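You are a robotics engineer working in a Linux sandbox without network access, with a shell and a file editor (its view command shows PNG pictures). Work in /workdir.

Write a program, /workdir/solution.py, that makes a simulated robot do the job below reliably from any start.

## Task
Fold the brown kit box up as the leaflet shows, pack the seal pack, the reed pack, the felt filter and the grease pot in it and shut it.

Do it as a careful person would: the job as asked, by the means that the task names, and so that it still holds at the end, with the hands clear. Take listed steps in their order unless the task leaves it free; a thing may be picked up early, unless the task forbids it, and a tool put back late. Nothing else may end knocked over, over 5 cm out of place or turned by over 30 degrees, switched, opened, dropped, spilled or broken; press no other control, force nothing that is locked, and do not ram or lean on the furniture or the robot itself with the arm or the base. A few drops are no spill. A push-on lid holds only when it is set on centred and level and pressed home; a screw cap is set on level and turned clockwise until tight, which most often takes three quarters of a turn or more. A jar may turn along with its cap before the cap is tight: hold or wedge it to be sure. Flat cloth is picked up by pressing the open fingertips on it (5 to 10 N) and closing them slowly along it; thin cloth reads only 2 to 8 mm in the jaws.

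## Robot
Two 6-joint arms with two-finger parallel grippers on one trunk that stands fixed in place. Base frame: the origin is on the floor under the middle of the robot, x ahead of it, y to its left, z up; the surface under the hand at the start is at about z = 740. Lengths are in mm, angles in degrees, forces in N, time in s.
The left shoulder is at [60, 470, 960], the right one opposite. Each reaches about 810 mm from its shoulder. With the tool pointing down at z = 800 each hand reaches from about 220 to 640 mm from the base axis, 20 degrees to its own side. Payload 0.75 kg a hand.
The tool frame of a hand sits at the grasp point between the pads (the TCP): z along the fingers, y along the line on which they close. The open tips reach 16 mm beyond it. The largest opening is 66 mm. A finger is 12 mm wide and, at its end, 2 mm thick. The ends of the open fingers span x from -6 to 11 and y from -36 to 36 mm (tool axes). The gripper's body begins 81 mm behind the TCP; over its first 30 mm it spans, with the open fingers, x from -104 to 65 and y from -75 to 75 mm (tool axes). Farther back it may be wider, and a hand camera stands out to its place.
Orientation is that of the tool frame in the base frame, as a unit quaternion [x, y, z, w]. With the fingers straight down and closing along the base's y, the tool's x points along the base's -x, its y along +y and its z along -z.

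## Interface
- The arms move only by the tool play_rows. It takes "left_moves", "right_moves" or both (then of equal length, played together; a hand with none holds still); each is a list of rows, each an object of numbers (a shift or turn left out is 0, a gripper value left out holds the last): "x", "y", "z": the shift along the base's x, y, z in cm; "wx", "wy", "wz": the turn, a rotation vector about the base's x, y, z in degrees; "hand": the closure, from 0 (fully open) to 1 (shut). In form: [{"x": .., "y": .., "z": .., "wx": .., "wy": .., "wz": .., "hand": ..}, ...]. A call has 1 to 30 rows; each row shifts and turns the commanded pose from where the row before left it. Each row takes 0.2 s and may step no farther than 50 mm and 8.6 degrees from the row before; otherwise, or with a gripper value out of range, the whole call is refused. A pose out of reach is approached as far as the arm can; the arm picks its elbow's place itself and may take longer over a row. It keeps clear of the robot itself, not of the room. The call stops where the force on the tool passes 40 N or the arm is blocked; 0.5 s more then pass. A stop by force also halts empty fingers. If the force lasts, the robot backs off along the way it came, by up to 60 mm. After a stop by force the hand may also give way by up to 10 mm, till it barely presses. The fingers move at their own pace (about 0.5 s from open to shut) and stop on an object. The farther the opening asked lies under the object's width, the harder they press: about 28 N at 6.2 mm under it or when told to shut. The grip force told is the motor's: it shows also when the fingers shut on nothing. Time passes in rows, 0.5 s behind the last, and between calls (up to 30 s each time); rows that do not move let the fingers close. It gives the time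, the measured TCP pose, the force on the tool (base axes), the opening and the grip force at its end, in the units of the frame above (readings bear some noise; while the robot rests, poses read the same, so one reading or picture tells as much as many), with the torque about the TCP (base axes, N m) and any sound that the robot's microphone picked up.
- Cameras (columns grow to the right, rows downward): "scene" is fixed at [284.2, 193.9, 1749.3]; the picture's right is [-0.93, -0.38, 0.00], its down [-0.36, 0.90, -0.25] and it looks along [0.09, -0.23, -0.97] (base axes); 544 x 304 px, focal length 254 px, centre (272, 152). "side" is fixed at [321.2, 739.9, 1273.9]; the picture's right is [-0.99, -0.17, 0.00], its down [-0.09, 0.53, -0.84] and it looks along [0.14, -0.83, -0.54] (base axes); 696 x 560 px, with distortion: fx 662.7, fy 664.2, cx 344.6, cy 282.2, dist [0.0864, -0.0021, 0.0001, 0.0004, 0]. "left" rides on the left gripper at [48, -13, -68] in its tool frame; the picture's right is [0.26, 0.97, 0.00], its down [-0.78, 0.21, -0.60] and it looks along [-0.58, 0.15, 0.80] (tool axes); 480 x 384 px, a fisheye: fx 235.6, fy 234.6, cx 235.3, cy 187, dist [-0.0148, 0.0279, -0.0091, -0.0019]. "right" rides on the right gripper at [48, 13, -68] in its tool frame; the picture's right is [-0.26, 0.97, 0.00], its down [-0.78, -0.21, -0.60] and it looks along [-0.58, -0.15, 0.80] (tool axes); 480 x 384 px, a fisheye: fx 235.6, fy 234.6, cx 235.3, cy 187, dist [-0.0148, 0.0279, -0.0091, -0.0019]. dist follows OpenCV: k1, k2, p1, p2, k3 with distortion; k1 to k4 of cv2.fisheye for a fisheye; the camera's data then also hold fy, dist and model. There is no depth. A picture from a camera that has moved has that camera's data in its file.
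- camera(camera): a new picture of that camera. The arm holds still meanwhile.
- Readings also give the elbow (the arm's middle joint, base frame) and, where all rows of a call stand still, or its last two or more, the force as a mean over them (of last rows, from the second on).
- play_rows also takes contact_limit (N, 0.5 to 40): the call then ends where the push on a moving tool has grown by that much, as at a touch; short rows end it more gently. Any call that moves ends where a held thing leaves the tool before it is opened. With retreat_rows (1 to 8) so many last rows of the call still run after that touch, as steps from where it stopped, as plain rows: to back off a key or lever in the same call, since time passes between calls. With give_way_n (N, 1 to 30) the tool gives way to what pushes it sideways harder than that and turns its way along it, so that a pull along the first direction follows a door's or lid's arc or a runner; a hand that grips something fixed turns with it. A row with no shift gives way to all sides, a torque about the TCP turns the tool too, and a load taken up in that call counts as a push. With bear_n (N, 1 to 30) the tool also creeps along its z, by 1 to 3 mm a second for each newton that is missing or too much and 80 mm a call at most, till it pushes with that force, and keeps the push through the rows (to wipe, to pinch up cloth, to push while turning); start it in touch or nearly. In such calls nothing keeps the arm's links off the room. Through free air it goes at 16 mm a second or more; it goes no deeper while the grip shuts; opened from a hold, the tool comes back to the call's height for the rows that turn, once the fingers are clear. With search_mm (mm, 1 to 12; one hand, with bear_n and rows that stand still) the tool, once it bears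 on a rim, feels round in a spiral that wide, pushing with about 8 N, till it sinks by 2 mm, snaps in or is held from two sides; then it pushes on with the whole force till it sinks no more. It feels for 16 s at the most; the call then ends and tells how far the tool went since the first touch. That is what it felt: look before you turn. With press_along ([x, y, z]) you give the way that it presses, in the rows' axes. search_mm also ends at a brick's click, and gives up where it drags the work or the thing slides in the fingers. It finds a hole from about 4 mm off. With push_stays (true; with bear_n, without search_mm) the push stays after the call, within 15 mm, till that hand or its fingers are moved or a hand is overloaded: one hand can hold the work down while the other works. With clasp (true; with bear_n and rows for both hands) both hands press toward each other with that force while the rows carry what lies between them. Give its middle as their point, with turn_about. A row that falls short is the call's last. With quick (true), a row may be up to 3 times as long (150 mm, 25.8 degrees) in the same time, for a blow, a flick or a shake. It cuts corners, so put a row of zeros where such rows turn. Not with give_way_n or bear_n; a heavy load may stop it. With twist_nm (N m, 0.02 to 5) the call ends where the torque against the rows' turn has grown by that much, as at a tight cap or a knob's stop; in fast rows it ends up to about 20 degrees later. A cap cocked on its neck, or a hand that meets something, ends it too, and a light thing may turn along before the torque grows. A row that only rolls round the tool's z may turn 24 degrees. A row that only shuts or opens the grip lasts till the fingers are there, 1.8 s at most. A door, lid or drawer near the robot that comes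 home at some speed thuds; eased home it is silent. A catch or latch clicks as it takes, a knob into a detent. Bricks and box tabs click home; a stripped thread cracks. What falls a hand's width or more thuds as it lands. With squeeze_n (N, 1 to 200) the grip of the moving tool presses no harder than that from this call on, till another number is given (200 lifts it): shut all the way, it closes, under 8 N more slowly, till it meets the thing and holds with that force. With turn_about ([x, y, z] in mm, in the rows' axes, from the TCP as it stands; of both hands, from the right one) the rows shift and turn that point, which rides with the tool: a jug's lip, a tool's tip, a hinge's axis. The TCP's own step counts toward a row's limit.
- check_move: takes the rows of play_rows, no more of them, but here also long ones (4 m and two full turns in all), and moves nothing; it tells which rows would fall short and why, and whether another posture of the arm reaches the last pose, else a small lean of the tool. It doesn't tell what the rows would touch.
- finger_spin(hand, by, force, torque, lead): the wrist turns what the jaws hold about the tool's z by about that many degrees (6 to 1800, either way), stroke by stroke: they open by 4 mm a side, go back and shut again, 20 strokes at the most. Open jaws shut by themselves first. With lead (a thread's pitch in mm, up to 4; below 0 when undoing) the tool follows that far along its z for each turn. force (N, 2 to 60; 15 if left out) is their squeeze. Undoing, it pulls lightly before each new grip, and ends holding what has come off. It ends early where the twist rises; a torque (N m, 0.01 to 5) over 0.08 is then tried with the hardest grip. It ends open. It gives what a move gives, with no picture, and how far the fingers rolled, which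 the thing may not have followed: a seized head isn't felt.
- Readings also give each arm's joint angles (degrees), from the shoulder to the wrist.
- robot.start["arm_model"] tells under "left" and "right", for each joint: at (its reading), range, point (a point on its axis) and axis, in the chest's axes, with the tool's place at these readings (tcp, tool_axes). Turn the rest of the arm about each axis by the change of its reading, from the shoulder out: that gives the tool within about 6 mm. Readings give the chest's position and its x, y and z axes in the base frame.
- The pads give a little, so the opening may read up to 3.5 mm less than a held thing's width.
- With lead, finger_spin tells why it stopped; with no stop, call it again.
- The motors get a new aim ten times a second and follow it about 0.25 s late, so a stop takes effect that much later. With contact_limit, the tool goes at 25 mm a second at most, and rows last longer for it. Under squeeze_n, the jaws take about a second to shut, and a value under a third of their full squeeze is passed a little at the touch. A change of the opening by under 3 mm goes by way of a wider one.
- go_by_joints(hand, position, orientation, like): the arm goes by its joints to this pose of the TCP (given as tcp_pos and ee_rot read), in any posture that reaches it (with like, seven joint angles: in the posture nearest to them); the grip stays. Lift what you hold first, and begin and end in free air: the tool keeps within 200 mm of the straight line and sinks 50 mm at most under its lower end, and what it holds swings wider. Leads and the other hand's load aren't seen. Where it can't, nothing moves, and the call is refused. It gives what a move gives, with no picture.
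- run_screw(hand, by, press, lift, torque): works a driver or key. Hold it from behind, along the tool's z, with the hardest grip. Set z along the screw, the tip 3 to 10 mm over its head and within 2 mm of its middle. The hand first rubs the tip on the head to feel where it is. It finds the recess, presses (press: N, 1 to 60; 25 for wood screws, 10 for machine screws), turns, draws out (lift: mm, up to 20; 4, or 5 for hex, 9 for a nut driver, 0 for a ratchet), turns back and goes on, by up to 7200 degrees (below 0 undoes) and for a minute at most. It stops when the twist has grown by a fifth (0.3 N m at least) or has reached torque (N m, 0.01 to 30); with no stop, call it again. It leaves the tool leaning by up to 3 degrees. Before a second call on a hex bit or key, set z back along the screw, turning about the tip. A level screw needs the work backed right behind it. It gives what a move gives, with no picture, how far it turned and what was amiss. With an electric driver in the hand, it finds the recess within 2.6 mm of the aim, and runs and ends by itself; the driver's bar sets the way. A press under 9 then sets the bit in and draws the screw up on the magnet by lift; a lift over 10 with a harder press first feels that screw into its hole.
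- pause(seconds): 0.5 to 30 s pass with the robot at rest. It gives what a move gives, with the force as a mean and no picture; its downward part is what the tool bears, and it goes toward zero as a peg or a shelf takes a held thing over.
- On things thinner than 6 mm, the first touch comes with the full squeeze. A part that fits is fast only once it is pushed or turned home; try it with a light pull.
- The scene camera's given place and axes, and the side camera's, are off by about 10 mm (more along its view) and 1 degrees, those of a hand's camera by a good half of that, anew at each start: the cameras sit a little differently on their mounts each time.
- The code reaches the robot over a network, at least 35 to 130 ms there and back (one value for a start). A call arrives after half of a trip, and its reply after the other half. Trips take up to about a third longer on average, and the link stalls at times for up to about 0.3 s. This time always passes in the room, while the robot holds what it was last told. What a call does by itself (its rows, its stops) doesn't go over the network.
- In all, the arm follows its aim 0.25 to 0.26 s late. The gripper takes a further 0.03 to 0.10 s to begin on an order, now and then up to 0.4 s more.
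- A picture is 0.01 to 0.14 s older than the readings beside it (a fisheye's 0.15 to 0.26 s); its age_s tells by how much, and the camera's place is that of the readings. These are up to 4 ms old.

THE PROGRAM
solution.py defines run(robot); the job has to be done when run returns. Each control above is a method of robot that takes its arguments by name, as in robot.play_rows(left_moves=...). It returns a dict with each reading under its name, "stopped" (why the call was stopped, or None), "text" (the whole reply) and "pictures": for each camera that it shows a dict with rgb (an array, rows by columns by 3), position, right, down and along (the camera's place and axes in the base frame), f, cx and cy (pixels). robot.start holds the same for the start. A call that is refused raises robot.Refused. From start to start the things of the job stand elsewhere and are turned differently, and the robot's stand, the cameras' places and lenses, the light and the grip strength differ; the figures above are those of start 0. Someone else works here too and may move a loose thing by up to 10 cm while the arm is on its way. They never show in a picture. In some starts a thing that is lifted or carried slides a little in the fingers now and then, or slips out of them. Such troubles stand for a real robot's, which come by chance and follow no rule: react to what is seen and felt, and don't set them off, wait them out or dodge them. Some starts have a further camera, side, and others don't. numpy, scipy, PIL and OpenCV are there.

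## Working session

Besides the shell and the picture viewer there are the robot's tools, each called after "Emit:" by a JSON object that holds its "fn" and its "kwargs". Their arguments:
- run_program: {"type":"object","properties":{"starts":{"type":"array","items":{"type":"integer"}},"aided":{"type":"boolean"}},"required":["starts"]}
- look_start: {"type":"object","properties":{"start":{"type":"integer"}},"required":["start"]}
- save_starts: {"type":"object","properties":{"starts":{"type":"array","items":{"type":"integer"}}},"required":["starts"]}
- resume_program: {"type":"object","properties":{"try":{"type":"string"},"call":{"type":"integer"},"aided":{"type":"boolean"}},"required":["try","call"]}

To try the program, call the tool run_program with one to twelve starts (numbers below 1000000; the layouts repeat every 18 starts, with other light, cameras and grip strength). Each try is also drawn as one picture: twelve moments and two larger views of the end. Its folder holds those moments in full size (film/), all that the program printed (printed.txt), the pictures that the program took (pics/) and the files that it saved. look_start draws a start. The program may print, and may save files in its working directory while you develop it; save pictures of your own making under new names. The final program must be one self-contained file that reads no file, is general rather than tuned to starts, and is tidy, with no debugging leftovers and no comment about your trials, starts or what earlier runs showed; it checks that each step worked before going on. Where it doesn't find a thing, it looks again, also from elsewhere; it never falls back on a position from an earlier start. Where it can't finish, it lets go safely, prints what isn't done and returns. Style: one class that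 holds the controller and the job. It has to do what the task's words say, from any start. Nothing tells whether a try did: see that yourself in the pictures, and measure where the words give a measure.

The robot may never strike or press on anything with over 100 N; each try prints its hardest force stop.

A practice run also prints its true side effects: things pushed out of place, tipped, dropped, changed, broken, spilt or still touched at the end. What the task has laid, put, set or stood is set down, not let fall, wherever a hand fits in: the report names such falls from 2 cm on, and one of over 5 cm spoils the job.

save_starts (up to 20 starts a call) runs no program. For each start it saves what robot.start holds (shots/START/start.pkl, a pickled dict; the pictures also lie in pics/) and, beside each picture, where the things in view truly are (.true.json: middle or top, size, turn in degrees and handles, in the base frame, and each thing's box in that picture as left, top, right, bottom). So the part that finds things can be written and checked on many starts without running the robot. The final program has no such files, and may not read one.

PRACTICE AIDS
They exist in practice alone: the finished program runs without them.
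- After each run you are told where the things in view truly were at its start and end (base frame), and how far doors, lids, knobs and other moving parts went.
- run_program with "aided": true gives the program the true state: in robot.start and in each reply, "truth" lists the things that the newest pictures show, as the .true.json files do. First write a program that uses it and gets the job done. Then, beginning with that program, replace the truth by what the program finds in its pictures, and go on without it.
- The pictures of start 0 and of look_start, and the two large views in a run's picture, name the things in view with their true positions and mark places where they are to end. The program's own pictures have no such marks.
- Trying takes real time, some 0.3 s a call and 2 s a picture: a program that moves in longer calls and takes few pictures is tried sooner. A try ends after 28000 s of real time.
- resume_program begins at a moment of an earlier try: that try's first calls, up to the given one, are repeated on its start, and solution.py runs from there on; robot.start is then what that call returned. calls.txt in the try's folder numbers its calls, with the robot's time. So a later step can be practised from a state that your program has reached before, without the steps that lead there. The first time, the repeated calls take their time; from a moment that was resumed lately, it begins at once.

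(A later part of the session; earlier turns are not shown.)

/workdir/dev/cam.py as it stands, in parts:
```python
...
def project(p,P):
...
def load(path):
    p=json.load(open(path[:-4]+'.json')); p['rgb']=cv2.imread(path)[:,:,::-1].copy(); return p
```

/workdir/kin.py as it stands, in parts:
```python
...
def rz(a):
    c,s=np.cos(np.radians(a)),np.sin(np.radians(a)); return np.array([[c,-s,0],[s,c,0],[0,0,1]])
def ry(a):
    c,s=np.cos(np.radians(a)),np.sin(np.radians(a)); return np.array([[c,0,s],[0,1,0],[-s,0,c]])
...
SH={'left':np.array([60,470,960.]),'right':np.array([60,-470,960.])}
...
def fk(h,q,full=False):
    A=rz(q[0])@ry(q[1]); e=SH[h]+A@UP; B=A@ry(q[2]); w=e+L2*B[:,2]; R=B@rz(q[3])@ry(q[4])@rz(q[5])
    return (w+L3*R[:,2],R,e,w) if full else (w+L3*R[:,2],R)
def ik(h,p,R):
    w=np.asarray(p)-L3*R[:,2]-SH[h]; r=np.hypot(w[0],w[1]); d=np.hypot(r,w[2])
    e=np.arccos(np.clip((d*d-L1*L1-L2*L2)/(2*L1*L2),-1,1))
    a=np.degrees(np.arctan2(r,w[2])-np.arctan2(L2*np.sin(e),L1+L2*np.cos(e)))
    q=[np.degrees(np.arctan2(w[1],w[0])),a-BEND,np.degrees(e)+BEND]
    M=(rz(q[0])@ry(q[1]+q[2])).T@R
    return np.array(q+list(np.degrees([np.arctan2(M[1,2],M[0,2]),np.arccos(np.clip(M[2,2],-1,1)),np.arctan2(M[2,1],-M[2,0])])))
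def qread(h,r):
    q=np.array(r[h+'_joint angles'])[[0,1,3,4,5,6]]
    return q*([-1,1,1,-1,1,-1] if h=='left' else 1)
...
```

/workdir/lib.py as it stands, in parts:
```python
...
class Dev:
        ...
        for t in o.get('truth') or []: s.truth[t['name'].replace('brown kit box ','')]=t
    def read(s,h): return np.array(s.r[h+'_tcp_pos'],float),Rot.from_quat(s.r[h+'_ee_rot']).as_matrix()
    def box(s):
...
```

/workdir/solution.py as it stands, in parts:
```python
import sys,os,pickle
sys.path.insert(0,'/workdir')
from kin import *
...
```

Emit:
{"fn": "run_program", "kwargs": {"starts": [0,12], "aided": true}}

```text
start 0: the program ran to its end; ended at 286 s after 170 calls; force stops 0; side effects: none; picture: runs/004_start0/film.png
truly, at the start (base frame, mm): brown kit box middle [449.0, 33.0, 741.0], turned 168.0 degrees; seal pack middle [344.0, 286.0, 750.0], turned -65.0 degrees; brown kit box inside top [448.0, 31.0, 743.0], turned 168.0 degrees; reed pack middle [499.0, 286.0, 749.0], turned -170.0 degrees; felt filter middle [575.0, -433.0, 750.0], turned 25.0 degrees; grease pot middle [417.0, -387.0, 750.0], turned -102.0 degrees; brown kit box lid middle [406.0, -174.0, 741.0], turned to 0.0 degrees (shut 90.0, open 0.0); brown kit box lid flap middle [386.0, -271.0, 741.0], turned to 0.0 degrees (shut 90.0, open 0.0); brown kit box right lid wing middle [300.0, -156.0, 741.0], turned to 0.0 degrees (shut 90.0, open 0.0); brown kit box left lid wing middle [511.0, -199.0, 741.0], turned to 0.0 degrees (shut 90.0, open 0.0); brown kit box back wall middle [427.0, -74.0, 741.0], turned to -0.0 degrees (shut 90.0, open 0.0); brown kit box right front ear middle [355.0, 162.0, 741.0], turned to -0.0 degrees (shut 90.0, open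 0.0); brown kit box right back ear middle [311.0, -49.0, 741.0], turned to 0.0 degrees (shut 90.0, open 0.0); brown kit box right side middle [333.0, 56.0, 741.0], turned to 0.0 degrees (shut 90.0, open 0.0); brown kit box front wall middle [470.0, 139.0, 741.0], turned to -0.0 degrees (shut 90.0, open 0.0); brown kit box left back ear middle [543.0, -97.0, 741.0], turned to 0.0 degrees (shut 90.0, open 0.0)
truly, at the end (base frame, mm): brown kit box middle [449.0, 33.0, 741.0], turned 168.0 degrees; seal pack middle [344.0, 286.0, 750.0], turned -65.0 degrees; brown kit box inside top [448.0, 31.0, 743.0], turned 168.0 degrees; reed pack middle [499.0, 286.0, 749.0], turned -170.0 degrees; felt filter middle [575.0, -433.0, 750.0], turned 25.0 degrees; grease pot middle [417.0, -387.0, 750.0], turned -102.0 degrees; brown kit box lid flap middle [386.0, -271.0, 741.0], turned to 0.0 degrees (shut 90.0, open 0.0); brown kit box lid middle [406.0, -174.0, 741.0], turned to 0.0 degrees (shut 90.0, open 0.0); brown kit box right lid wing middle [300.0, -156.0, 741.0], turned to 0.0 degrees (shut 90.0, open 0.0); brown kit box right front ear middle [355.0, 162.0, 741.0], turned to -0.0 degrees (shut 90.0, open 0.0); brown kit box inner wall middle [482.0, 197.0, 741.0], turned to -0.0 degrees (shut 90.0, open 0.0); brown kit box left lid wing middle [511.0, -199.0, 741.0], turned to 0.0 degrees (shut 90.0, open 0.0); brown kit box wall top middle [476.0, 168.0, 741.0], turned to -0.0 degrees (shut 90.0, open 0.0); brown kit box front wall middle [470.0, 139.0, 741.0], turned to -0.0 degrees (shut 90.0, open 0.0)
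truly, parts that move: brown kit box lid turns from 90 (shut) to 0 (open) degrees: 0 at the start, 0 to 0 on the way, 0 at the end; brown kit box lid flap turns from 90 (shut) to 0 (open) degrees: 0 at the start, 0 to 0 on the way, 0 at the end; brown kit box right lid wing turns from 90 (shut) to 0 (open) degrees: 0 at the start, 0 to 0 on the way, 0 at the end; brown kit box left lid wing turns from 90 (shut) to 0 (open) degrees: 0 at the start, 0 to 0 on the way, 0 at the end; brown kit box back wall turns from 90 (shut) to 0 (open) degrees: -0 at the start, -0 to -0 on the way, -0 at the end; brown kit box right front ear turns from 90 (shut) to 0 (open) degrees: -0 at the start, -0 to -0 on the way, -0 at the end; brown kit box right back ear turns from 90 (shut) to 0 (open) degrees: 0 at the start, 0 to 0 on the way, 0 at the end; brown kit box right side turns from 90 (shut) to 0 (open) degrees: 0 at the start, 0 to 0 on the way, 0 at the end

start 12: the program ran to its end; ended at 284 s after 170 calls; force stops 0; side effects: none; picture: runs/004_start12/film.png
truly, at the start (base frame, mm): brown kit box middle [409.0, -28.0, 741.0], turned -171.0 degrees; seal pack middle [495.0, 354.0, 750.0], turned -125.0 degrees; brown kit box inside top [409.0, -30.0, 743.0], turned -171.0 degrees; reed pack middle [653.0, 356.0, 749.0], turned -38.0 degrees; felt filter middle [459.0, -431.0, 750.0], turned 19.0 degrees; grease pot middle [387.0, -447.0, 750.0], turned -8.0 degrees; brown kit box inner wall middle [383.0, 137.0, 741.0], turned to -0.0 degrees (shut 90.0, open 0.0); brown kit box wall top middle [388.0, 108.0, 741.0], turned to -0.0 degrees (shut 90.0, open 0.0); brown kit box front wall middle [392.0, 79.0, 741.0], turned to -0.0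 degrees (shut 90.0, open 0.0); brown kit box right front ear middle [276.0, 59.0, 741.0], turned to -0.0 degrees (shut 90.0, open 0.0); brown kit box right back ear middle [309.0, -153.0, 741.0], turned to 0.0 degrees (shut 90.0, open 0.0); brown kit box right side middle [292.0, -47.0, 741.0], turned to 0.0 degrees (shut 90.0, open 0.0); brown kit box left front ear middle [509.0, 96.0, 741.0], turned to -0.0 degrees (shut 90.0, open 0.0); brown kit box right lid wing middle [337.0, -257.0, 741.0], turned to 0.0 degrees (shut 90.0, open 0.0); brown kit box back wall middle [426.0, -135.0, 741.0], turned to -0.0 degrees (shut 90.0, open 0.0); brown kit box lid middle [442.0, -237.0, 741.0], turned to 0.0 degrees (shut 90.0, open 0.0)
truly, at the end (base frame, mm): brown kit box middle [409.0, -28.0, 741.0], turned -171.0 degrees; seal pack middle [495.0, 354.0, 750.0], turned -125.0 degrees; brown kit box inside top [409.0, -30.0, 743.0], turned -171.0 degrees; reed pack middle [653.0, 356.0, 749.0], turned -38.0 degrees; felt filter middle [459.0, -431.0, 750.0], turned 19.0 degrees; grease pot middle [387.0, -447.0, 750.0], turned -8.0 degrees; brown kit box lid flap middle [458.0, -334.0, 741.0], turned to 0.0 degrees (shut 90.0, open 0.0); brown kit box right lid wing middle [337.0, -257.0, 741.0], turned to 0.0 degrees (shut 90.0, open 0.0); brown kit box lid middle [442.0, -237.0, 741.0], turned to 0.0 degrees (shut 90.0, open 0.0); brown kit box right back ear middle [309.0, -153.0, 741.0], turned to 0.0 degrees (shut 90.0, open 0.0); brown kit box inner wall middle [383.0, 137.0, 741.0], turned to -0.0 degrees (shut 90.0, open 0.0); brown kit box left lid wing middle [549.0, -223.0, 741.0], turned to 0.0 degrees (shut 90.0, open 0.0); brown kit box back wall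 middle [426.0, -135.0, 741.0], turned to -0.0 degrees (shut 90.0, open 0.0); brown kit box wall top middle [388.0, 108.0, 741.0], turned to -0.0 degrees (shut 90.0, open 0.0); brown kit box front wall middle [392.0, 79.0, 741.0], turned to -0.0 degrees (shut 90.0, open 0.0)
truly, parts that move: brown kit box inner wall turns from 90 (shut) to 0 (open) degrees: -0 at the start, -0 to -0 on the way, -0 at the end; brown kit box wall top turns from 90 (shut) to 0 (open) degrees: -0 at the start, -0 to -0 on the way, -0 at the end; brown kit box front wall turns from 90 (shut) to 0 (open) degrees: -0 at the start, -0 to -0 on the way, -0 at the end; brown kit box right front ear turns from 90 (shut) to 0 (open) degrees: -0 at the start, -0 to -0 on the way, -0 at the end; brown kit box right back ear turns from 90 (shut) to 0 (open) degrees: 0 at the start, 0 to 0 on the way, 0 at the end; brown kit box right side turns from 90 (shut) to 0 (open) degrees: 0 at the start, 0 to 0 on the way, 0 at the end; brown kit box left front ear turns from 90 (shut) to 0 (open) degrees: -0 at the start, -0 to -0 on the way, -0 at the end; brown kit box right lid wing turns from 90 (shut) to 0 (open) degrees: 0 at the start, 0 to 0 on the way, 0 at the end
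```

```bash
cd /workdir; cat > dev/plot.py <<'E'
import numpy as np, cv2
def panel(series,title='',w=440,h=300,line=False):
    im=np.full((h,w,3),255,np.uint8)
    X=np.concatenate([np.ravel(s[0]) for s in series]);Y=np.concatenate([np.ravel(s[1]) for s in series])
    x0,x1,y0,y1=X.min(),X.max()+1e-9,Y.min(),Y.max()+1e-9
    f=lambda x,y:(int(45+(x-x0)/(x1-x0)*(w-60)),int(h-22-(y-y0)/(y1-y0)*(h-45)))
    for t in np.linspace(0,1,5):
        x=x0+t*(x1-x0);y=y0+t*(y1-y0)
        cv2.line(im,f(x,y0),f(x,y1),(225,)*3);cv2.line(im,f(x0,y),f(x1,y),(225,)*3)
        cv2.putText(im,f'{x:.3g}',(f(x,y0)[0]-15,h-6),0,.38,0);cv2.putText(im,f'{y:.3g}',(1,f(x0,y)[1]+4),0,.38,0)
    C=[(0,0,220),(220,0,0),(0,160,0),(0,150,220),(180,0,180),(150,150,0),(0,0,0),(120,120,120)]
    for k,s in enumerate(series):
        P=[f(x,y) for x,y in zip(*s[:2])]
        for p in P: cv2.circle(im,p,2,C[k%8],-1)
        if line and len(P)>1: cv2.polylines(im,[np.array(P)],False,C[k%8])
    cv2.putText(im,title,(50,14),0,.45,0)
    return im
def grid(ims,n,path=None):
    H=max(i.shape[0] for i in ims);W=max(i.shape[1] for i in ims)
    ims=[cv2.copyMakeBorder(i,0,H-i.shape[0],0,W-i.shape[1],0) for i in ims]
    ims=ims+[ims[0]*0]*(-len(ims)%n)
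    g=np.vstack([np.hstack(ims[i:i+n]) for i in range(0,len(ims),n)])
    if path: cv2.imwrite(path,g)
    return g
E
python3 - <<'E'
import sys; sys.path[:0]=['/workdir','/workdir/dev']
from kin import *; from plot import *
import pickle
ser=[[] for j in range(6)];ser2=[[] for j in range(6)]
for s in (0,12):
    L=pickle.load(open(f'/workdir/runs/004_start{s}/log.pkl','rb'))['log']
    L=[e for e in L if e['tag'] in('big','small','wait','up','park')]
    for h in SH:
        D=[];E=[];G=[]
        for a,b in zip(L,L[1:]):
            dq=b['cmd'][h]-a['cmd'][h]
            if b['tag']=='wait' and s==0 and np.abs(qread(h,b['r'])-qread(h,a['r'])).max()>0.05: print('wait',qread(h,b['r'])-qread(h,a['r']),np.subtract(b['r'][h+'_tcp_pos'],a['r'][h+'_tcp_pos']))
            if np.abs(dq).max()<1e-6: continue
            q=qread(h,b['r']);p,R,e,w=fk(h,q,True);u=rz(q[0])[:,0];B=rz(q[0])@ry(q[1]+q[2])
            c=w+110*R[:,2]
            g=[q[0],(c-SH[h])@u,(c-e)@u,np.cross(c-w,[0,0,-1])@B[:,2],np.cross(c-w,[0,0,-1])@(B@rz(q[3]))[:,1],q[5]]
            D.append(dq);E.append(q-b['cmd'][h]);G.append(g)
        D,E,G=map(np.array,(D,E,G))
        for j in range(6): ser[j].append((np.clip(D[:,j],-10,10),E[:,j]));ser2[j].append((G[:,j],E[:,j]))
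grid([panel(ser[j],f'err j{j} vs dq') for j in range(6)]+[panel(ser2[j],f'err j{j} vs grav') for j in range(6)],3,'/workdir/tmp/a.png')
E
```

```text
wait [ 0.1  0.   0.2  0.  -0.1  0.1] [-0.1  1.2 -0.9]
wait [ 0.   0.   0.1 -0.1 -0.1  0.1] [-0.1  0.  -0.2]
wait [ 0.   0.2 -0.4  0.   0.2  0. ] [ 0.1 -0.2  0. ]
wait [ 0.  -0.1 -0.1  0.  -0.1  0. ] [ 0.5 -0.3  1.1]
wait [0.  0.  0.  0.  0.  0.3] [ 0.4  0.3 -0.1]
wait [ 0.  -0.1  0.   0.   0.   0. ] [-0.5  0.   0. ]
wait [ 0.   0.   0.   0.  -0.1  0. ] [-0.1  0.   0. ]
wait [ 0.   0.1 -0.1 -0.1 -0.1  0. ] [0.2 0.7 0.4]
wait [ 0.   0.1 -0.3  0.   0.1  0.1] [0.1 0.7 0.2]
wait [-0.1 -0.1  0.1  0.2  0.   0.2] [-0.4 -0.2  0.4]
wait [ 0.  -0.1 -0.1  0.   0.   0. ] [0.3 0.2 0.4]
wait [-0.1 -0.1  0.2  0.1 -0.1  0.2] [-0.1 -0.4  0.2]
```

View /workdir/tmp/a.png

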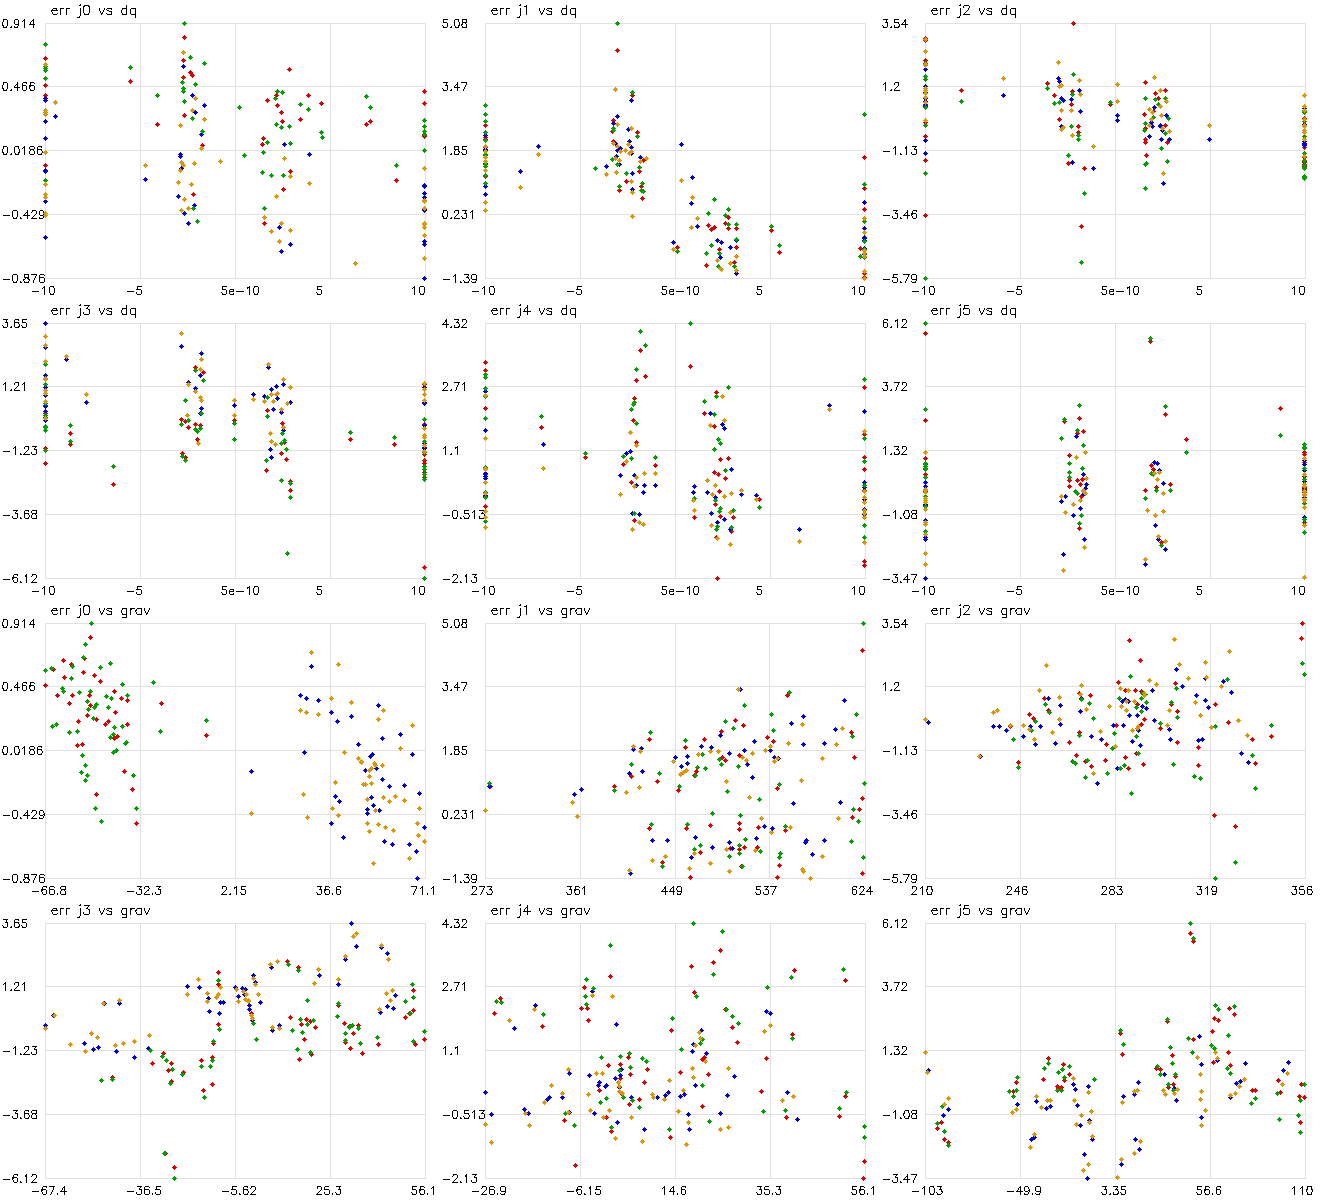

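```bash
cd /workdir; cat >> kin.py <<'E'
def jac(h,q):
    p,R=fk(h,q);J=[]
    for j in range(6):
        d=np.zeros(6);d[j]=1e-3;p2,R2=fk(h,q+d)
        J.append(np.r_[(p2-p)/1000,Rot.from_matrix(R2@R.T).as_rotvec()]/np.radians(1e-3))
    return np.array(J).T
def tau(h,r):
    return jac(h,qread(h,r)).T@np.r_[r[h+'_wrist_force'],r[h+'_ft_torque']]
E
cat runs/004_start0/printed.txt | head; python3 - <<'E'
import sys; sys.path[:0]=['/workdir','/workdir/dev']
from kin import *; from plot import *
import pickle
ser=[[] for j in range(6)];ser2=[[] for j in range(6)];ser3=[]
for s in (0,12):
    L=pickle.load(open(f'/workdir/runs/004_start{s}/log.pkl','rb'))['log']
    L=[e for e in L if e['tag'] in('big','small','wait','up','park')]
    for h in SH:
        D=[];E=[];T=[];W=[];X=[]
        for a,b in zip(L,L[1:]):
            dq=b['cmd'][h]-a['cmd'][h]
            if np.abs(dq).max()<1e-6: continue
            q=qread(h,b['r'])
            W.append((Rot.from_quat(b['r'][h+'_ee_rot'])*Rot.from_matrix(fk(h,b['cmd'][h])[1].T)).as_rotvec(degrees=True))
            X.append(b['r'][h+'_tcp_pos']-fk(h,b['cmd'][h])[0])
            D.append(dq);E.append(q-b['cmd'][h]);T.append(tau(h,b['r']))
        D,E,T,W,X=map(np.array,(D,E,T,W,X))
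        for j in range(6): ser[j].append((np.clip(D[:,j],-10,10),T[:,j]));ser2[j].append((T[:,j],E[:,j]))
        if s==0: ser3+=[panel([(np.arange(len(W)),W[:,k]) for k in range(3)],h+' rot',line=True),panel([(np.arange(len(W)),X[:,k]) for k in range(3)],h+' pos',line=True)]
grid([panel(ser[j],f'tau j{j} vs dq') for j in range(6)]+[panel(ser2[j],f'err j{j} vs tau') for j in range(6)]+ser3,4,'/workdir/tmp/a.png')
E
```

```text
(no output)
```

View /workdir/tmp/a.png

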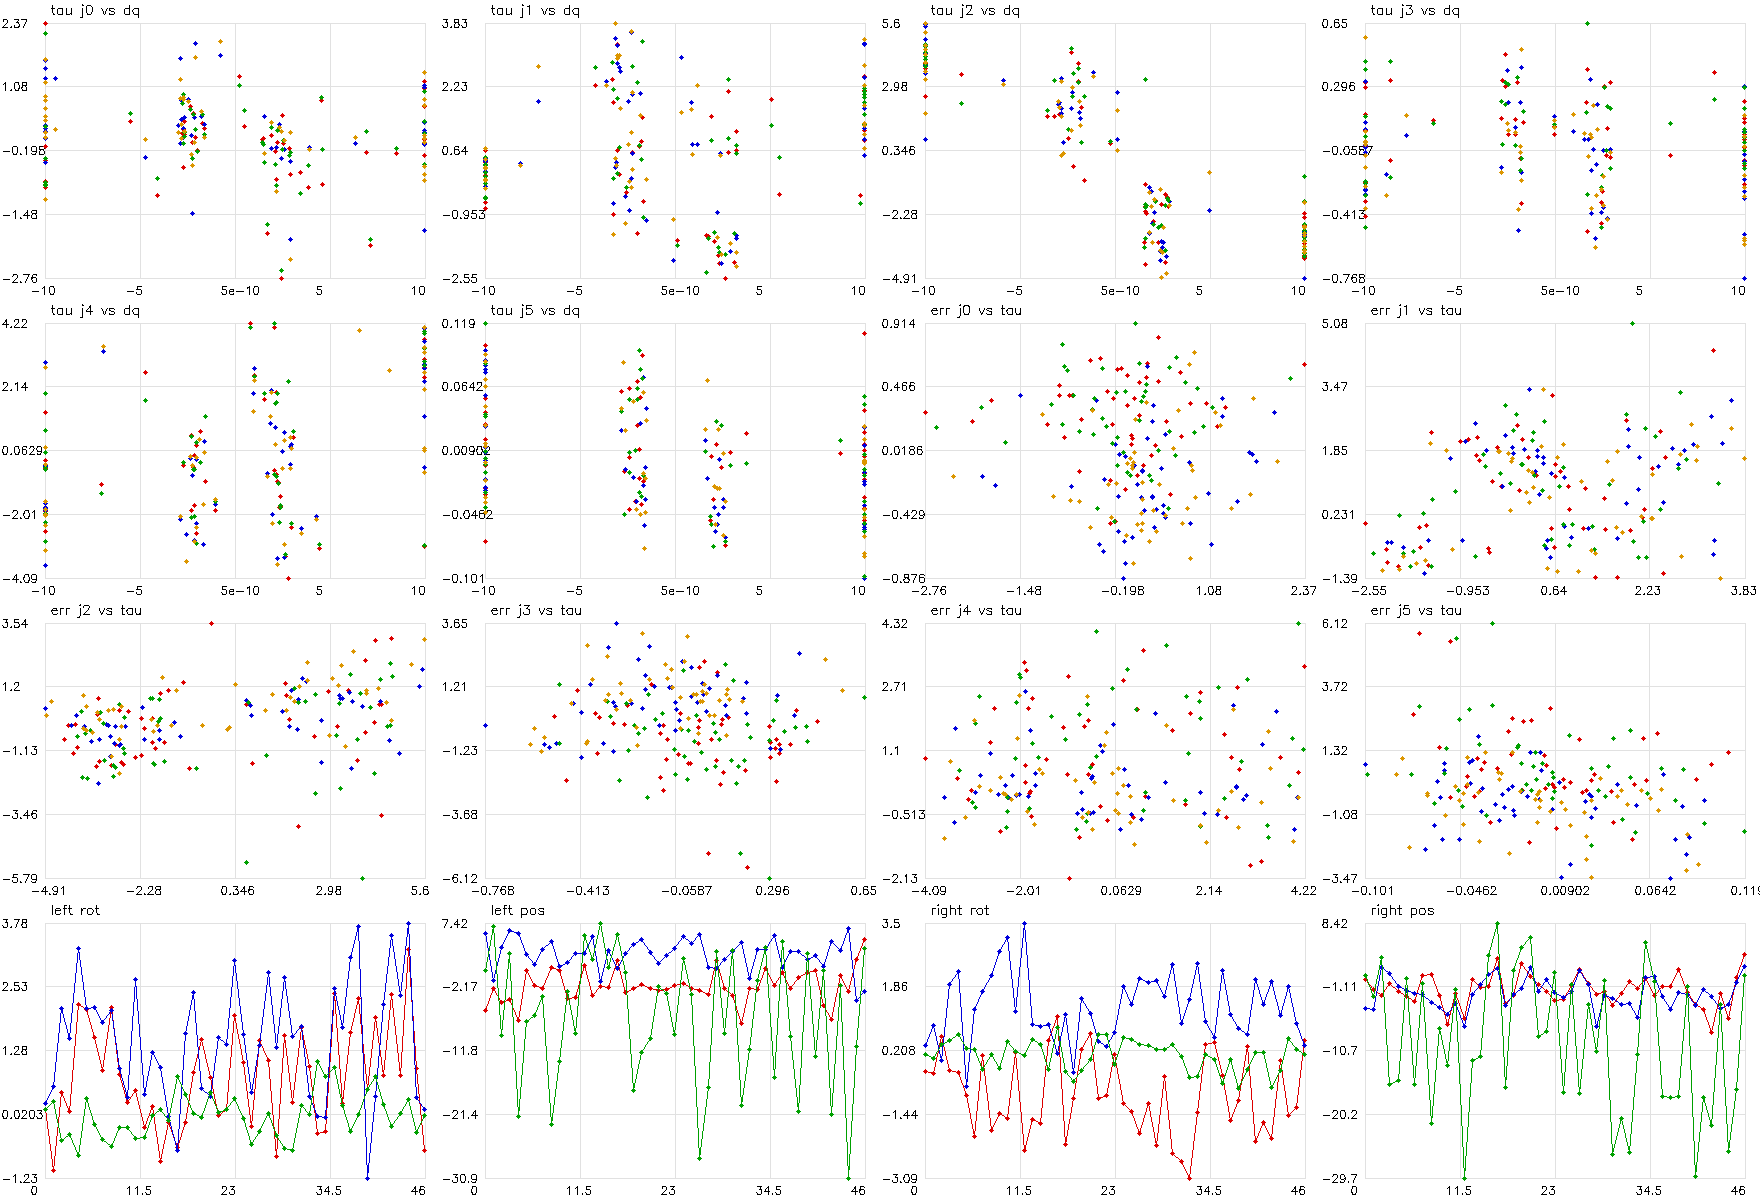

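```bash
cd /workdir; cat >> kin.py <<'E'
def levers(h,q):
    """gravity moment arms (m) about each joint: rows = upper arm, forearm, hand centre, hand x offset"""
    p,R,e,w=fk(h,q,True);B=rz(q[0])@ry(q[1]+q[2]);g=np.array([0,0,-1.])
    ax=[np.array([0,0,1.]),B[:,1],B[:,1],B[:,2],(B@rz(q[3]))[:,1],R[:,2]];o=[SH[h],SH[h],e,w,w,w]
    out=np.zeros(6)
    for m,c,n in((0.79,SH[h]+0.68*(e-SH[h]),2),(0.74,e+0.62*(w-e),4),(0.12,w+45*R[:,2],5),(0.62,w+115*R[:,2]-12*R[:,0],6)):
        for j in range(n): out[j]+=m*9.81*np.cross(c-o[j],g)@ax[j]/1000
    return out
E
cat > dev/fitfric.py <<'E'
import sys; sys.path[:0]=['/workdir','/workdir/dev']
from kin import *; from plot import *
import pickle
from scipy.optimize import least_squares
np.set_printoptions(precision=3,suppress=True,linewidth=170)
ser=[[] for j in range(6)];ser2=[[] for j in range(6)];ser3=[]
for s in (0,12):
    L=pickle.load(open(f'/workdir/runs/004_start{s}/log.pkl','rb'))['log']
    L=[e for e in L if e['tag'] in('big','small','wait','up','park')]
    for h in SH:
        M=[L[0]]+[b for a,b in zip(L,L[1:]) if np.abs(b['cmd'][h]-a['cmd'][h]).max()>1e-6]
        Q=np.array([qread(h,e['r']) for e in M]);C=[fk(h,e['cmd'][h]) for e in M];G=np.array([levers(h,q) for q in Q])
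        def pred(x):
            Ro=Rot.from_rotvec(x[3:6],degrees=True).as_matrix()
            c=np.array([ik(h,p+x[:3],R@Ro) for p,R in C])
            mid=c+x[6:12]*G;band=np.abs(x[12:18])+np.abs(x[18:24]*G)
            return np.clip(Q[:-1],(mid-band)[1:],(mid+band)[1:]),c
        res=lambda x:np.r_[(pred(x)[0]-Q[1:]).ravel(),x*1e-3]
        x=least_squares(res,np.r_[np.zeros(12),np.ones(12)*.1],loss='soft_l1',f_scale=.2).x
        print(s,h,x.reshape(4,6),(pred(x)[0]-Q[1:]).std(0))
        P,c=pred(x)
        print(np.std([fk(h,a)[0]-fk(h,b)[0] for a,b in zip(P,Q[1:])],0))
        for j in range(6): ser[j].append((G[:,j],(Q-c)[:,j]));ser2[j].append((np.clip(np.diff(c,axis=0)[:,j],-30,30),(Q[1:]-P)[:,j]))
grid([panel(ser[j],f'err j{j} vs grav') for j in range(6)]+[panel(ser2[j],f'res j{j} vs dq') for j in range(6)]+ser3,3,'/workdir/tmp/a.png')
E
python3 dev/fitfric.py
```

```text
0 left [[ 1.189 -1.339  6.438  0.986 -0.773 -0.108]
 [ 0.     0.133  0.236  0.688  0.134  0.079]
 [ 0.12   0.571  0.     0.165  0.091  0.258]
 [ 0.1    0.086  0.16  -0.     1.356 -0.   ]] [0.12  0.249 0.609 0.229 0.357 0.289]
[1.446 1.387 2.922]
0 right [[ 1.134  1.074  6.62  -0.685 -0.826 -0.122]
 [-0.     0.177  0.103  0.954  0.645  0.401]
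 [ 0.117  0.652  0.591  0.109  0.273  0.325]
 [ 0.1    0.067 -0.     0.169  0.     0.189]] [0.13  0.232 0.489 0.205 0.334 0.274]
[0.982 1.278 2.72 ]
12 left [[ 1.015 -1.727  7.272  1.065 -0.662 -0.106]
 [ 0.     0.152  0.199  1.221  0.241  0.206]
 [ 0.133  0.267 -0.     0.198  0.155  0.221]
 [ 0.1    0.13   0.157 -0.    -0.266  0.041]] [0.13  0.33  0.657 0.237 0.356 0.3  ]
[1.036 1.144 1.701]
12 right [[ 0.281  0.309  6.367 -0.849 -0.733 -0.084]
 [ 0.     0.17   0.16   0.934  0.308  0.406]
 [ 0.151 -0.022  0.608  0.102  0.161  0.277]
 [ 0.1    0.17   0.     0.343  0.004  0.104]] [0.116 0.25  0.459 0.18  0.309 0.274]
[1.032 1.198 1.912]
```

View /workdir/tmp/a.png

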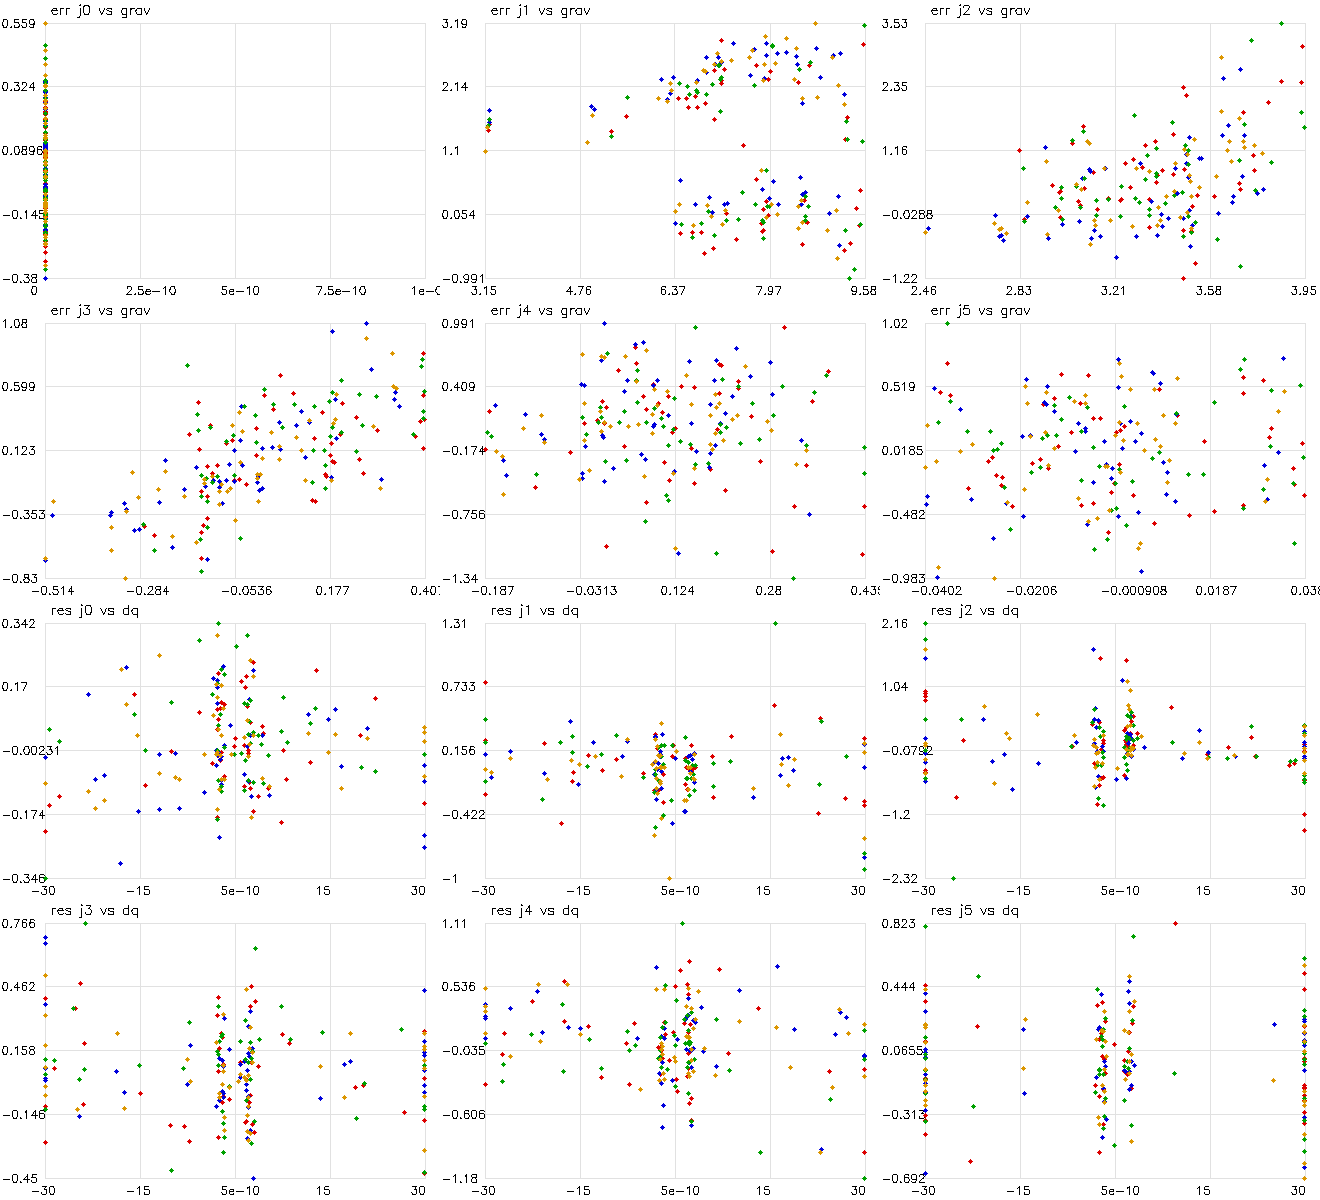

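```bash
cd /workdir; cat > dev/fitfric.py <<'E'
import sys; sys.path[:0]=['/workdir','/workdir/dev']
from kin import *; from plot import *
import pickle
from scipy.optimize import least_squares
np.set_printoptions(precision=3,suppress=True,linewidth=170)
ser=[[] for j in range(6)];ser2=[[] for j in range(6)];ser3=[]
for s in (0,12):
    D=pickle.load(open(f'/workdir/runs/004_start{s}/log.pkl','rb'));L=D['log']
    L=[e for e in L if e['tag'] in('big','small','wait','up','park')]
    for h in SH:
        M=[L[0]]+[b for a,b in zip(L,L[1:]) if np.abs(b['cmd'][h]-a['cmd'][h]).max()>1e-6]
        Q=np.array([qread(h,e['r']) for e in M]);C=[fk(h,e['cmd'][h]) for e in M];G=np.array([levers(h,q) for q in Q])
        dd=np.array([fk(h,q)[0]-e['r'][h+'_tcp_pos'] for q,e in zip(Q,M)]); print('fk-read',dd.mean(0),dd.std(0), D['start'][h+'_ee_rot'])
        def pred(x):
            Ro=Rot.from_rotvec(x[3:6],degrees=True).as_matrix()
            c=np.array([ik(h,p+x[:3]+R@x[30:33],R@Ro) for p,R in C])
            mid=c+x[6:12]*G+x[24:30];band=np.abs(x[12:18])+np.abs(x[18:24]*G)
            return np.clip(Q[:-1],(mid-band)[1:],(mid+band)[1:]),c
        res=lambda x:np.r_[(pred(x)[0]-Q[1:]).ravel(),x*1e-3]
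        x=least_squares(res,np.r_[np.zeros(12),np.ones(12)*.1,np.zeros(12)],loss='soft_l1',f_scale=.2).x
        print(s,h,x.reshape(6,6),(pred(x)[0]-Q[1:]).std(0))
        P,c=pred(x)
        print(np.std([fk(h,a)[0]-fk(h,b)[0] for a,b in zip(P,Q[1:])],0))
        for j in range(3): ser[j].append((Q[1:,2],(Q[1:]-P)[:,j]));ser2[j].append((np.arange(len(P)),(Q[1:]-P)[:,j]))
grid([panel(ser[j],f'res j{j} vs q2') for j in range(3)]+[panel(ser2[j],f'res j{j} vs t',line=True) for j in range(3)]+ser3,3,'/workdir/tmp/a.png')
E
python3 dev/fitfric.py
```

```text
fk-read [ 0.249 -0.208 -0.356] [0.259 0.318 0.372] [0.001, 1.0, 0.005, -0.004]
0 left [[ 1.586 -1.555  5.612  0.854 -0.685 -0.067]
 [ 0.     0.2    0.028  0.605  0.302  0.306]
 [ 0.129  0.873 -0.     0.186  0.071  0.271]
 [ 0.1    0.049  0.162  0.     1.389 -0.007]
 [-0.059 -0.458  0.661 -0.069 -0.037 -0.064]
 [ 1.017  0.838 -1.284  0.     0.     0.   ]] [0.133 0.239 0.561 0.233 0.341 0.294]
[1.608 1.384 2.599]
fk-read [ 0.227  0.263 -0.338] [0.272 0.308 0.298] [-0.001, 1.0, -0.003, -0.004]
0 right [[ 0.733  1.49   4.125 -0.737 -0.841 -0.086]
 [ 0.     0.174  0.047  1.302  0.17   0.497]
 [ 0.13   0.445  0.587  0.129  0.267  0.304]
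 [ 0.1    0.094 -0.     0.096 -0.058  0.139]
 [-0.089 -0.029 -0.054  0.067  0.402 -0.089]
 [ 0.292  0.214 -0.97   0.     0.     0.   ]] [0.139 0.226 0.456 0.235 0.302 0.4  ]
[1.082 1.331 2.496]
fk-read [ 0.321 -0.128 -0.261] [0.266 0.219 0.327] [0.001, 1.0, 0.005, -0.004]
12 left [[ 1.028 -2.528  7.11   0.983 -0.549 -0.024]
 [-0.     0.149 -0.174  0.693  0.525  0.136]
 [ 0.152  0.653  0.     0.221  0.171  0.24 ]
 [ 0.1    0.079  0.156 -0.    -0.136  0.046]
 [ 0.037  0.14   1.259  0.029 -0.284 -0.021]
 [ 1.17   0.665 -1.77   0.     0.     0.   ]] [0.148 0.299 0.585 0.232 0.334 0.303]
[1.268 1.027 1.512]
fk-read [ 0.188  0.258 -0.319] [0.207 0.28  0.344] [0.0, 1.0, -0.003, -0.004]
12 right [[ 0.626  0.878  3.472 -0.9   -0.707 -0.052]
 [ 0.     0.201  0.26   1.111  0.041  0.418]
 [ 0.157  0.     0.541  0.117  0.183  0.276]
 [ 0.1    0.175  0.     0.387 -0.003  0.112]
 [-0.005 -0.414 -0.401  0.04   0.242 -0.054]
 [ 0.345  0.223 -1.413  0.     0.     0.   ]] [0.129 0.247 0.459 0.202 0.319 0.366]
[1.065 1.181 1.811]
```

View /workdir/tmp/a.png

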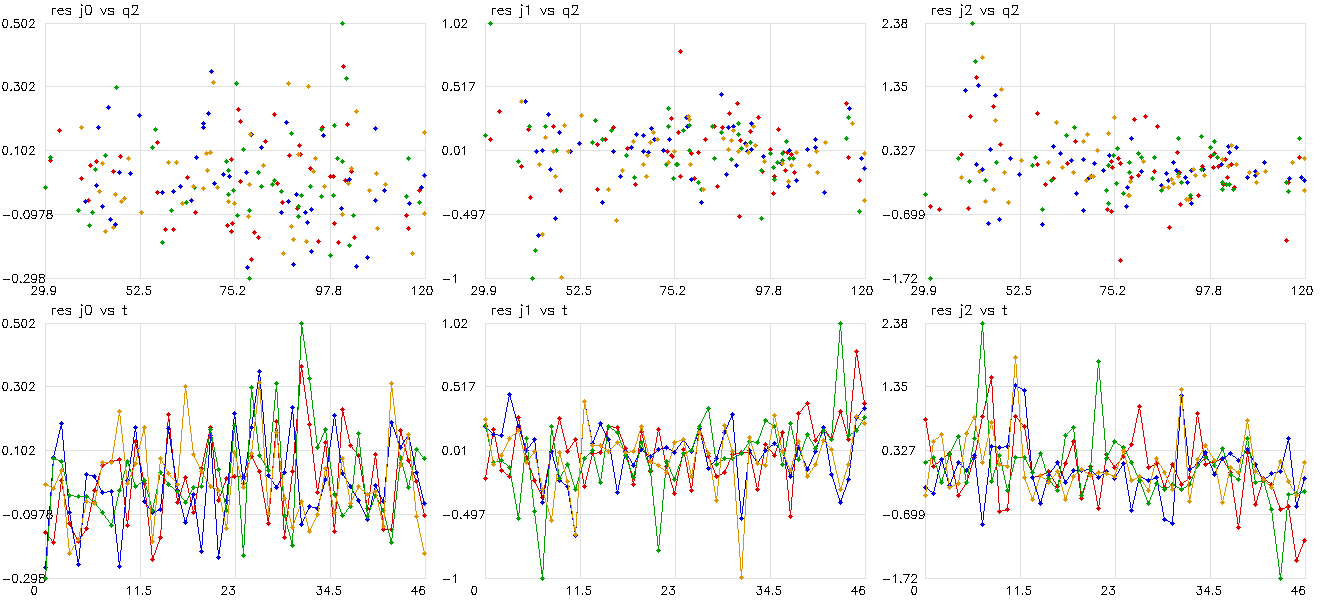

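```bash
cd /workdir; cat > dev/fitcam.py <<'E'
import sys; sys.path[:0]=['/workdir','/workdir/dev']
from kin import *; from plot import *; from cam import *
import pickle
from scipy.optimize import least_squares
from scipy.ndimage import map_coordinates
np.set_printoptions(precision=2,suppress=True,linewidth=170)
half=[(0,-193.5),(34,-193.5),None,(35,-196.5),(65,-196.5),None,(67,-193.5),(86,-193.5),(89.5,-141),None,(93.5,-138.2),(133.5,-138.2),(143,-118),(143,-78),None,(144.5,-78),(144.5,78),None,(143,78),(143,118),(133.5,138.2),(108,138.2),None,(108,150),(120,166),(132,189),(132,264),(89,281),None,(82,288),(70,333),(0,333)]
P=[];N=[]
for a,b in zip(half,half[1:]):
    if a is None or b is None: continue
    a,b=np.array(a,float),np.array(b,float);l=np.linalg.norm(b-a);n=int(l/4)+1;d=(b-a)/l
    for t in (np.arange(n)+.5)/n:
        for s in (1,-1):
            p=a+(b-a)*t;P.append([p[0]*s,p[1],3]);N.append([d[1]*s,-d[0],0])
P,N=np.array(P),np.array(N)
def moved(pic,x):
    R=Rot.from_rotvec(x[3:6],degrees=True).as_matrix()
    return dict(pic,position=pic['position']+x[:3],**{k:R@pic[k] for k in('right','down','along')})
def fit(pic,pose):
    W=P@rz(pose[2]).T+[pose[0],pose[1],740];M=N@rz(pose[2]).T
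    W=W-np.outer(((pic['position']-W)*M).sum(1)>0,[0,0,3])
    im=cv2.GaussianBlur(pic['rgb'].astype(np.float32),(0,0),.7)
    r,g,b=im.transpose(2,0,1)
    green=((g-r)/(g+r+10)>.12)&(g>b);card=((r-b)/(r+b+10)>.14)&(r>g*.98)
    cg=np.median(im[green],0);cc=np.median(im[card],0)
    x=np.zeros(6)
    for rad in (30,16,8,4,3):
        c=moved(pic,x);uv=project(c,W);t=project(c,W+np.cross(M,[0,0,1]))-uv;n=np.stack([-t[:,1],t[:,0]],1);n/=np.linalg.norm(n,axis=1)[:,None]
        n*=np.sign(((project(c,W+M)-uv)*n).sum(1))[:,None]
        s=np.arange(-rad-5,rad+5.1,.5);S=uv[:,None]+n[:,None]*s[None,:,None]-.5
        smp=lambda a:map_coordinates(a.astype(np.float32),[S[...,1],S[...,0]],order=1)
        C,G,Rr=smp(card),smp(green),smp(r)
        k=np.arange(10,len(s)-10)
        sc=np.minimum(C[:,k-5],C[:,k-9])*np.minimum(G[:,k+6],G[:,k+10])*(Rr[:,k-2]-Rr[:,k+2])*np.exp(-(s[k]/rad)**2/2)
        j=sc.argmax(1);ok=sc.max(1)>12
        T=uv+n*s[k[j]][:,None]
        if ok.sum()<40: return None
        o=least_squares(lambda x:np.r_[((project(moved(pic,x),W[ok])-T[ok])*n[ok]).sum(1),x[:3]/30,x[3:]/10],x,loss='cauchy',f_scale=rad/4);x=o.x
    sd=np.sqrt(np.diag(np.linalg.inv(o.jac.T@o.jac)))
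    vis=pic['rgb'][:,:,::-1].copy()
    for u in project(pic,W): cv2.circle(vis,tuple(map(int,u)),1,(255,0,0),-1)
    for u,k in zip(project(moved(pic,x),W),ok): cv2.circle(vis,tuple(map(int,u)),1,(0,255,255) if k else (0,0,255),-1)
    return x,sd,np.median(np.abs(o.fun)),vis
if __name__=='__main__':
    poses=json.load(open('/workdir/dev/poses.json'));V=[];out=[]
    for s in (0,12):
        L=pickle.load(open(f'/workdir/runs/004_start{s}/log.pkl','rb'))['log']
        for e in L:
            if e['tag']!='pic': continue
            f=fit(e['pic'],poses[s])
            if f is None: continue
            x,sd,r,vis=f;h=e['h'];V.append(vis)
            tip=e['r'][h+'_tcp_pos']+16*Rot.from_quat(e['r'][h+'_ee_rot']).as_matrix()[:,2]
            dt=x[:3]+np.cross(np.radians(x[3:]),tip-e['pic']['position'])
            if sd[:3].max()<1.5 and r<.5:
                out.append((s,h,qread(h,e['r']),x,{k:v for k,v in e['pic'].items() if k!='rgb'},e['r']))
                if len(out)%3==0: print(s,h,qread(h,e['r']).round(),x,'tip',dt,round(r,2))
    pickle.dump(out,open('/workdir/tmp/camfit.pkl','wb'))
    grid(V[::7][:12],4,'/workdir/tmp/a.png')
E
python3 dev/fitcam.py
```

```text
0 left [-41.  34.  74.  -7.  68. -22.] [ -3.15  -0.47 -12.79   1.95  -4.36  -9.13] tip [ 1.27 -5.09 -9.65] 0.01
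0 left [-53.  39.  84. -35.  39. -26.] [ -9.56  -2.57 -16.42   0.68  -6.75  -8.99] tip [ -5.54  -8.17 -11.91] 0.08
0 left [-37.  45.  57. -17.  81. -29.] [ -5.41  -2.95 -14.33   1.28  -4.27  -7.45] tip [  0.08  -4.62 -12.43] 0.05
0 right [28. 42. 72. 31. 78. 74.] [ -3.38   0.73 -12.83  -0.77  -3.06   3.54] tip [  2.38  -1.75 -13.71] 0.02
0 right [39. 28. 92. 40. 64. 61.] [  0.35   2.65 -15.28  -1.31  -2.8    3.42] tip [  4.79   0.03 -15.72] 0.02
0 right [ 52.  27. 100.  -8.  42. -42.] [-4.77 11.37 -5.99 -1.16 -2.28  3.49] tip [-5.19 11.02 -6.36] 0.02
12 left [-45.  26. 100.  14.  51.   8.] [ 8.03 11.27  0.59 -2.85  5.03  8.32] tip [ 5.27 14.49 -2.3 ] 0.02
12 left [-53.  32.  93. -24.  51. -54.] [10.77  9.19  4.34 -2.25  5.62  5.89] tip [1.57 8.17 1.8 ] 0.21
12 left [-42.  25.  90.  12.  42.  67.] [ 7.82  9.65 -7.75 -3.75  5.53  6.14] tip [ 7.27  7.21 -5.89] 0.04
12 right [40. 28. 93. 39. 64. 61.] [-10.6    4.85 -12.99  -2.89  -2.45   4.85] tip [ -6.8   -0.62 -13.49] 0.02
12 right [58. 43. 63.  8. 71. 32.] [-2.81 -0.67 -9.05 -2.08 -2.8   3.63] tip [ 0.32 -1.2  -7.67] 0.08
```

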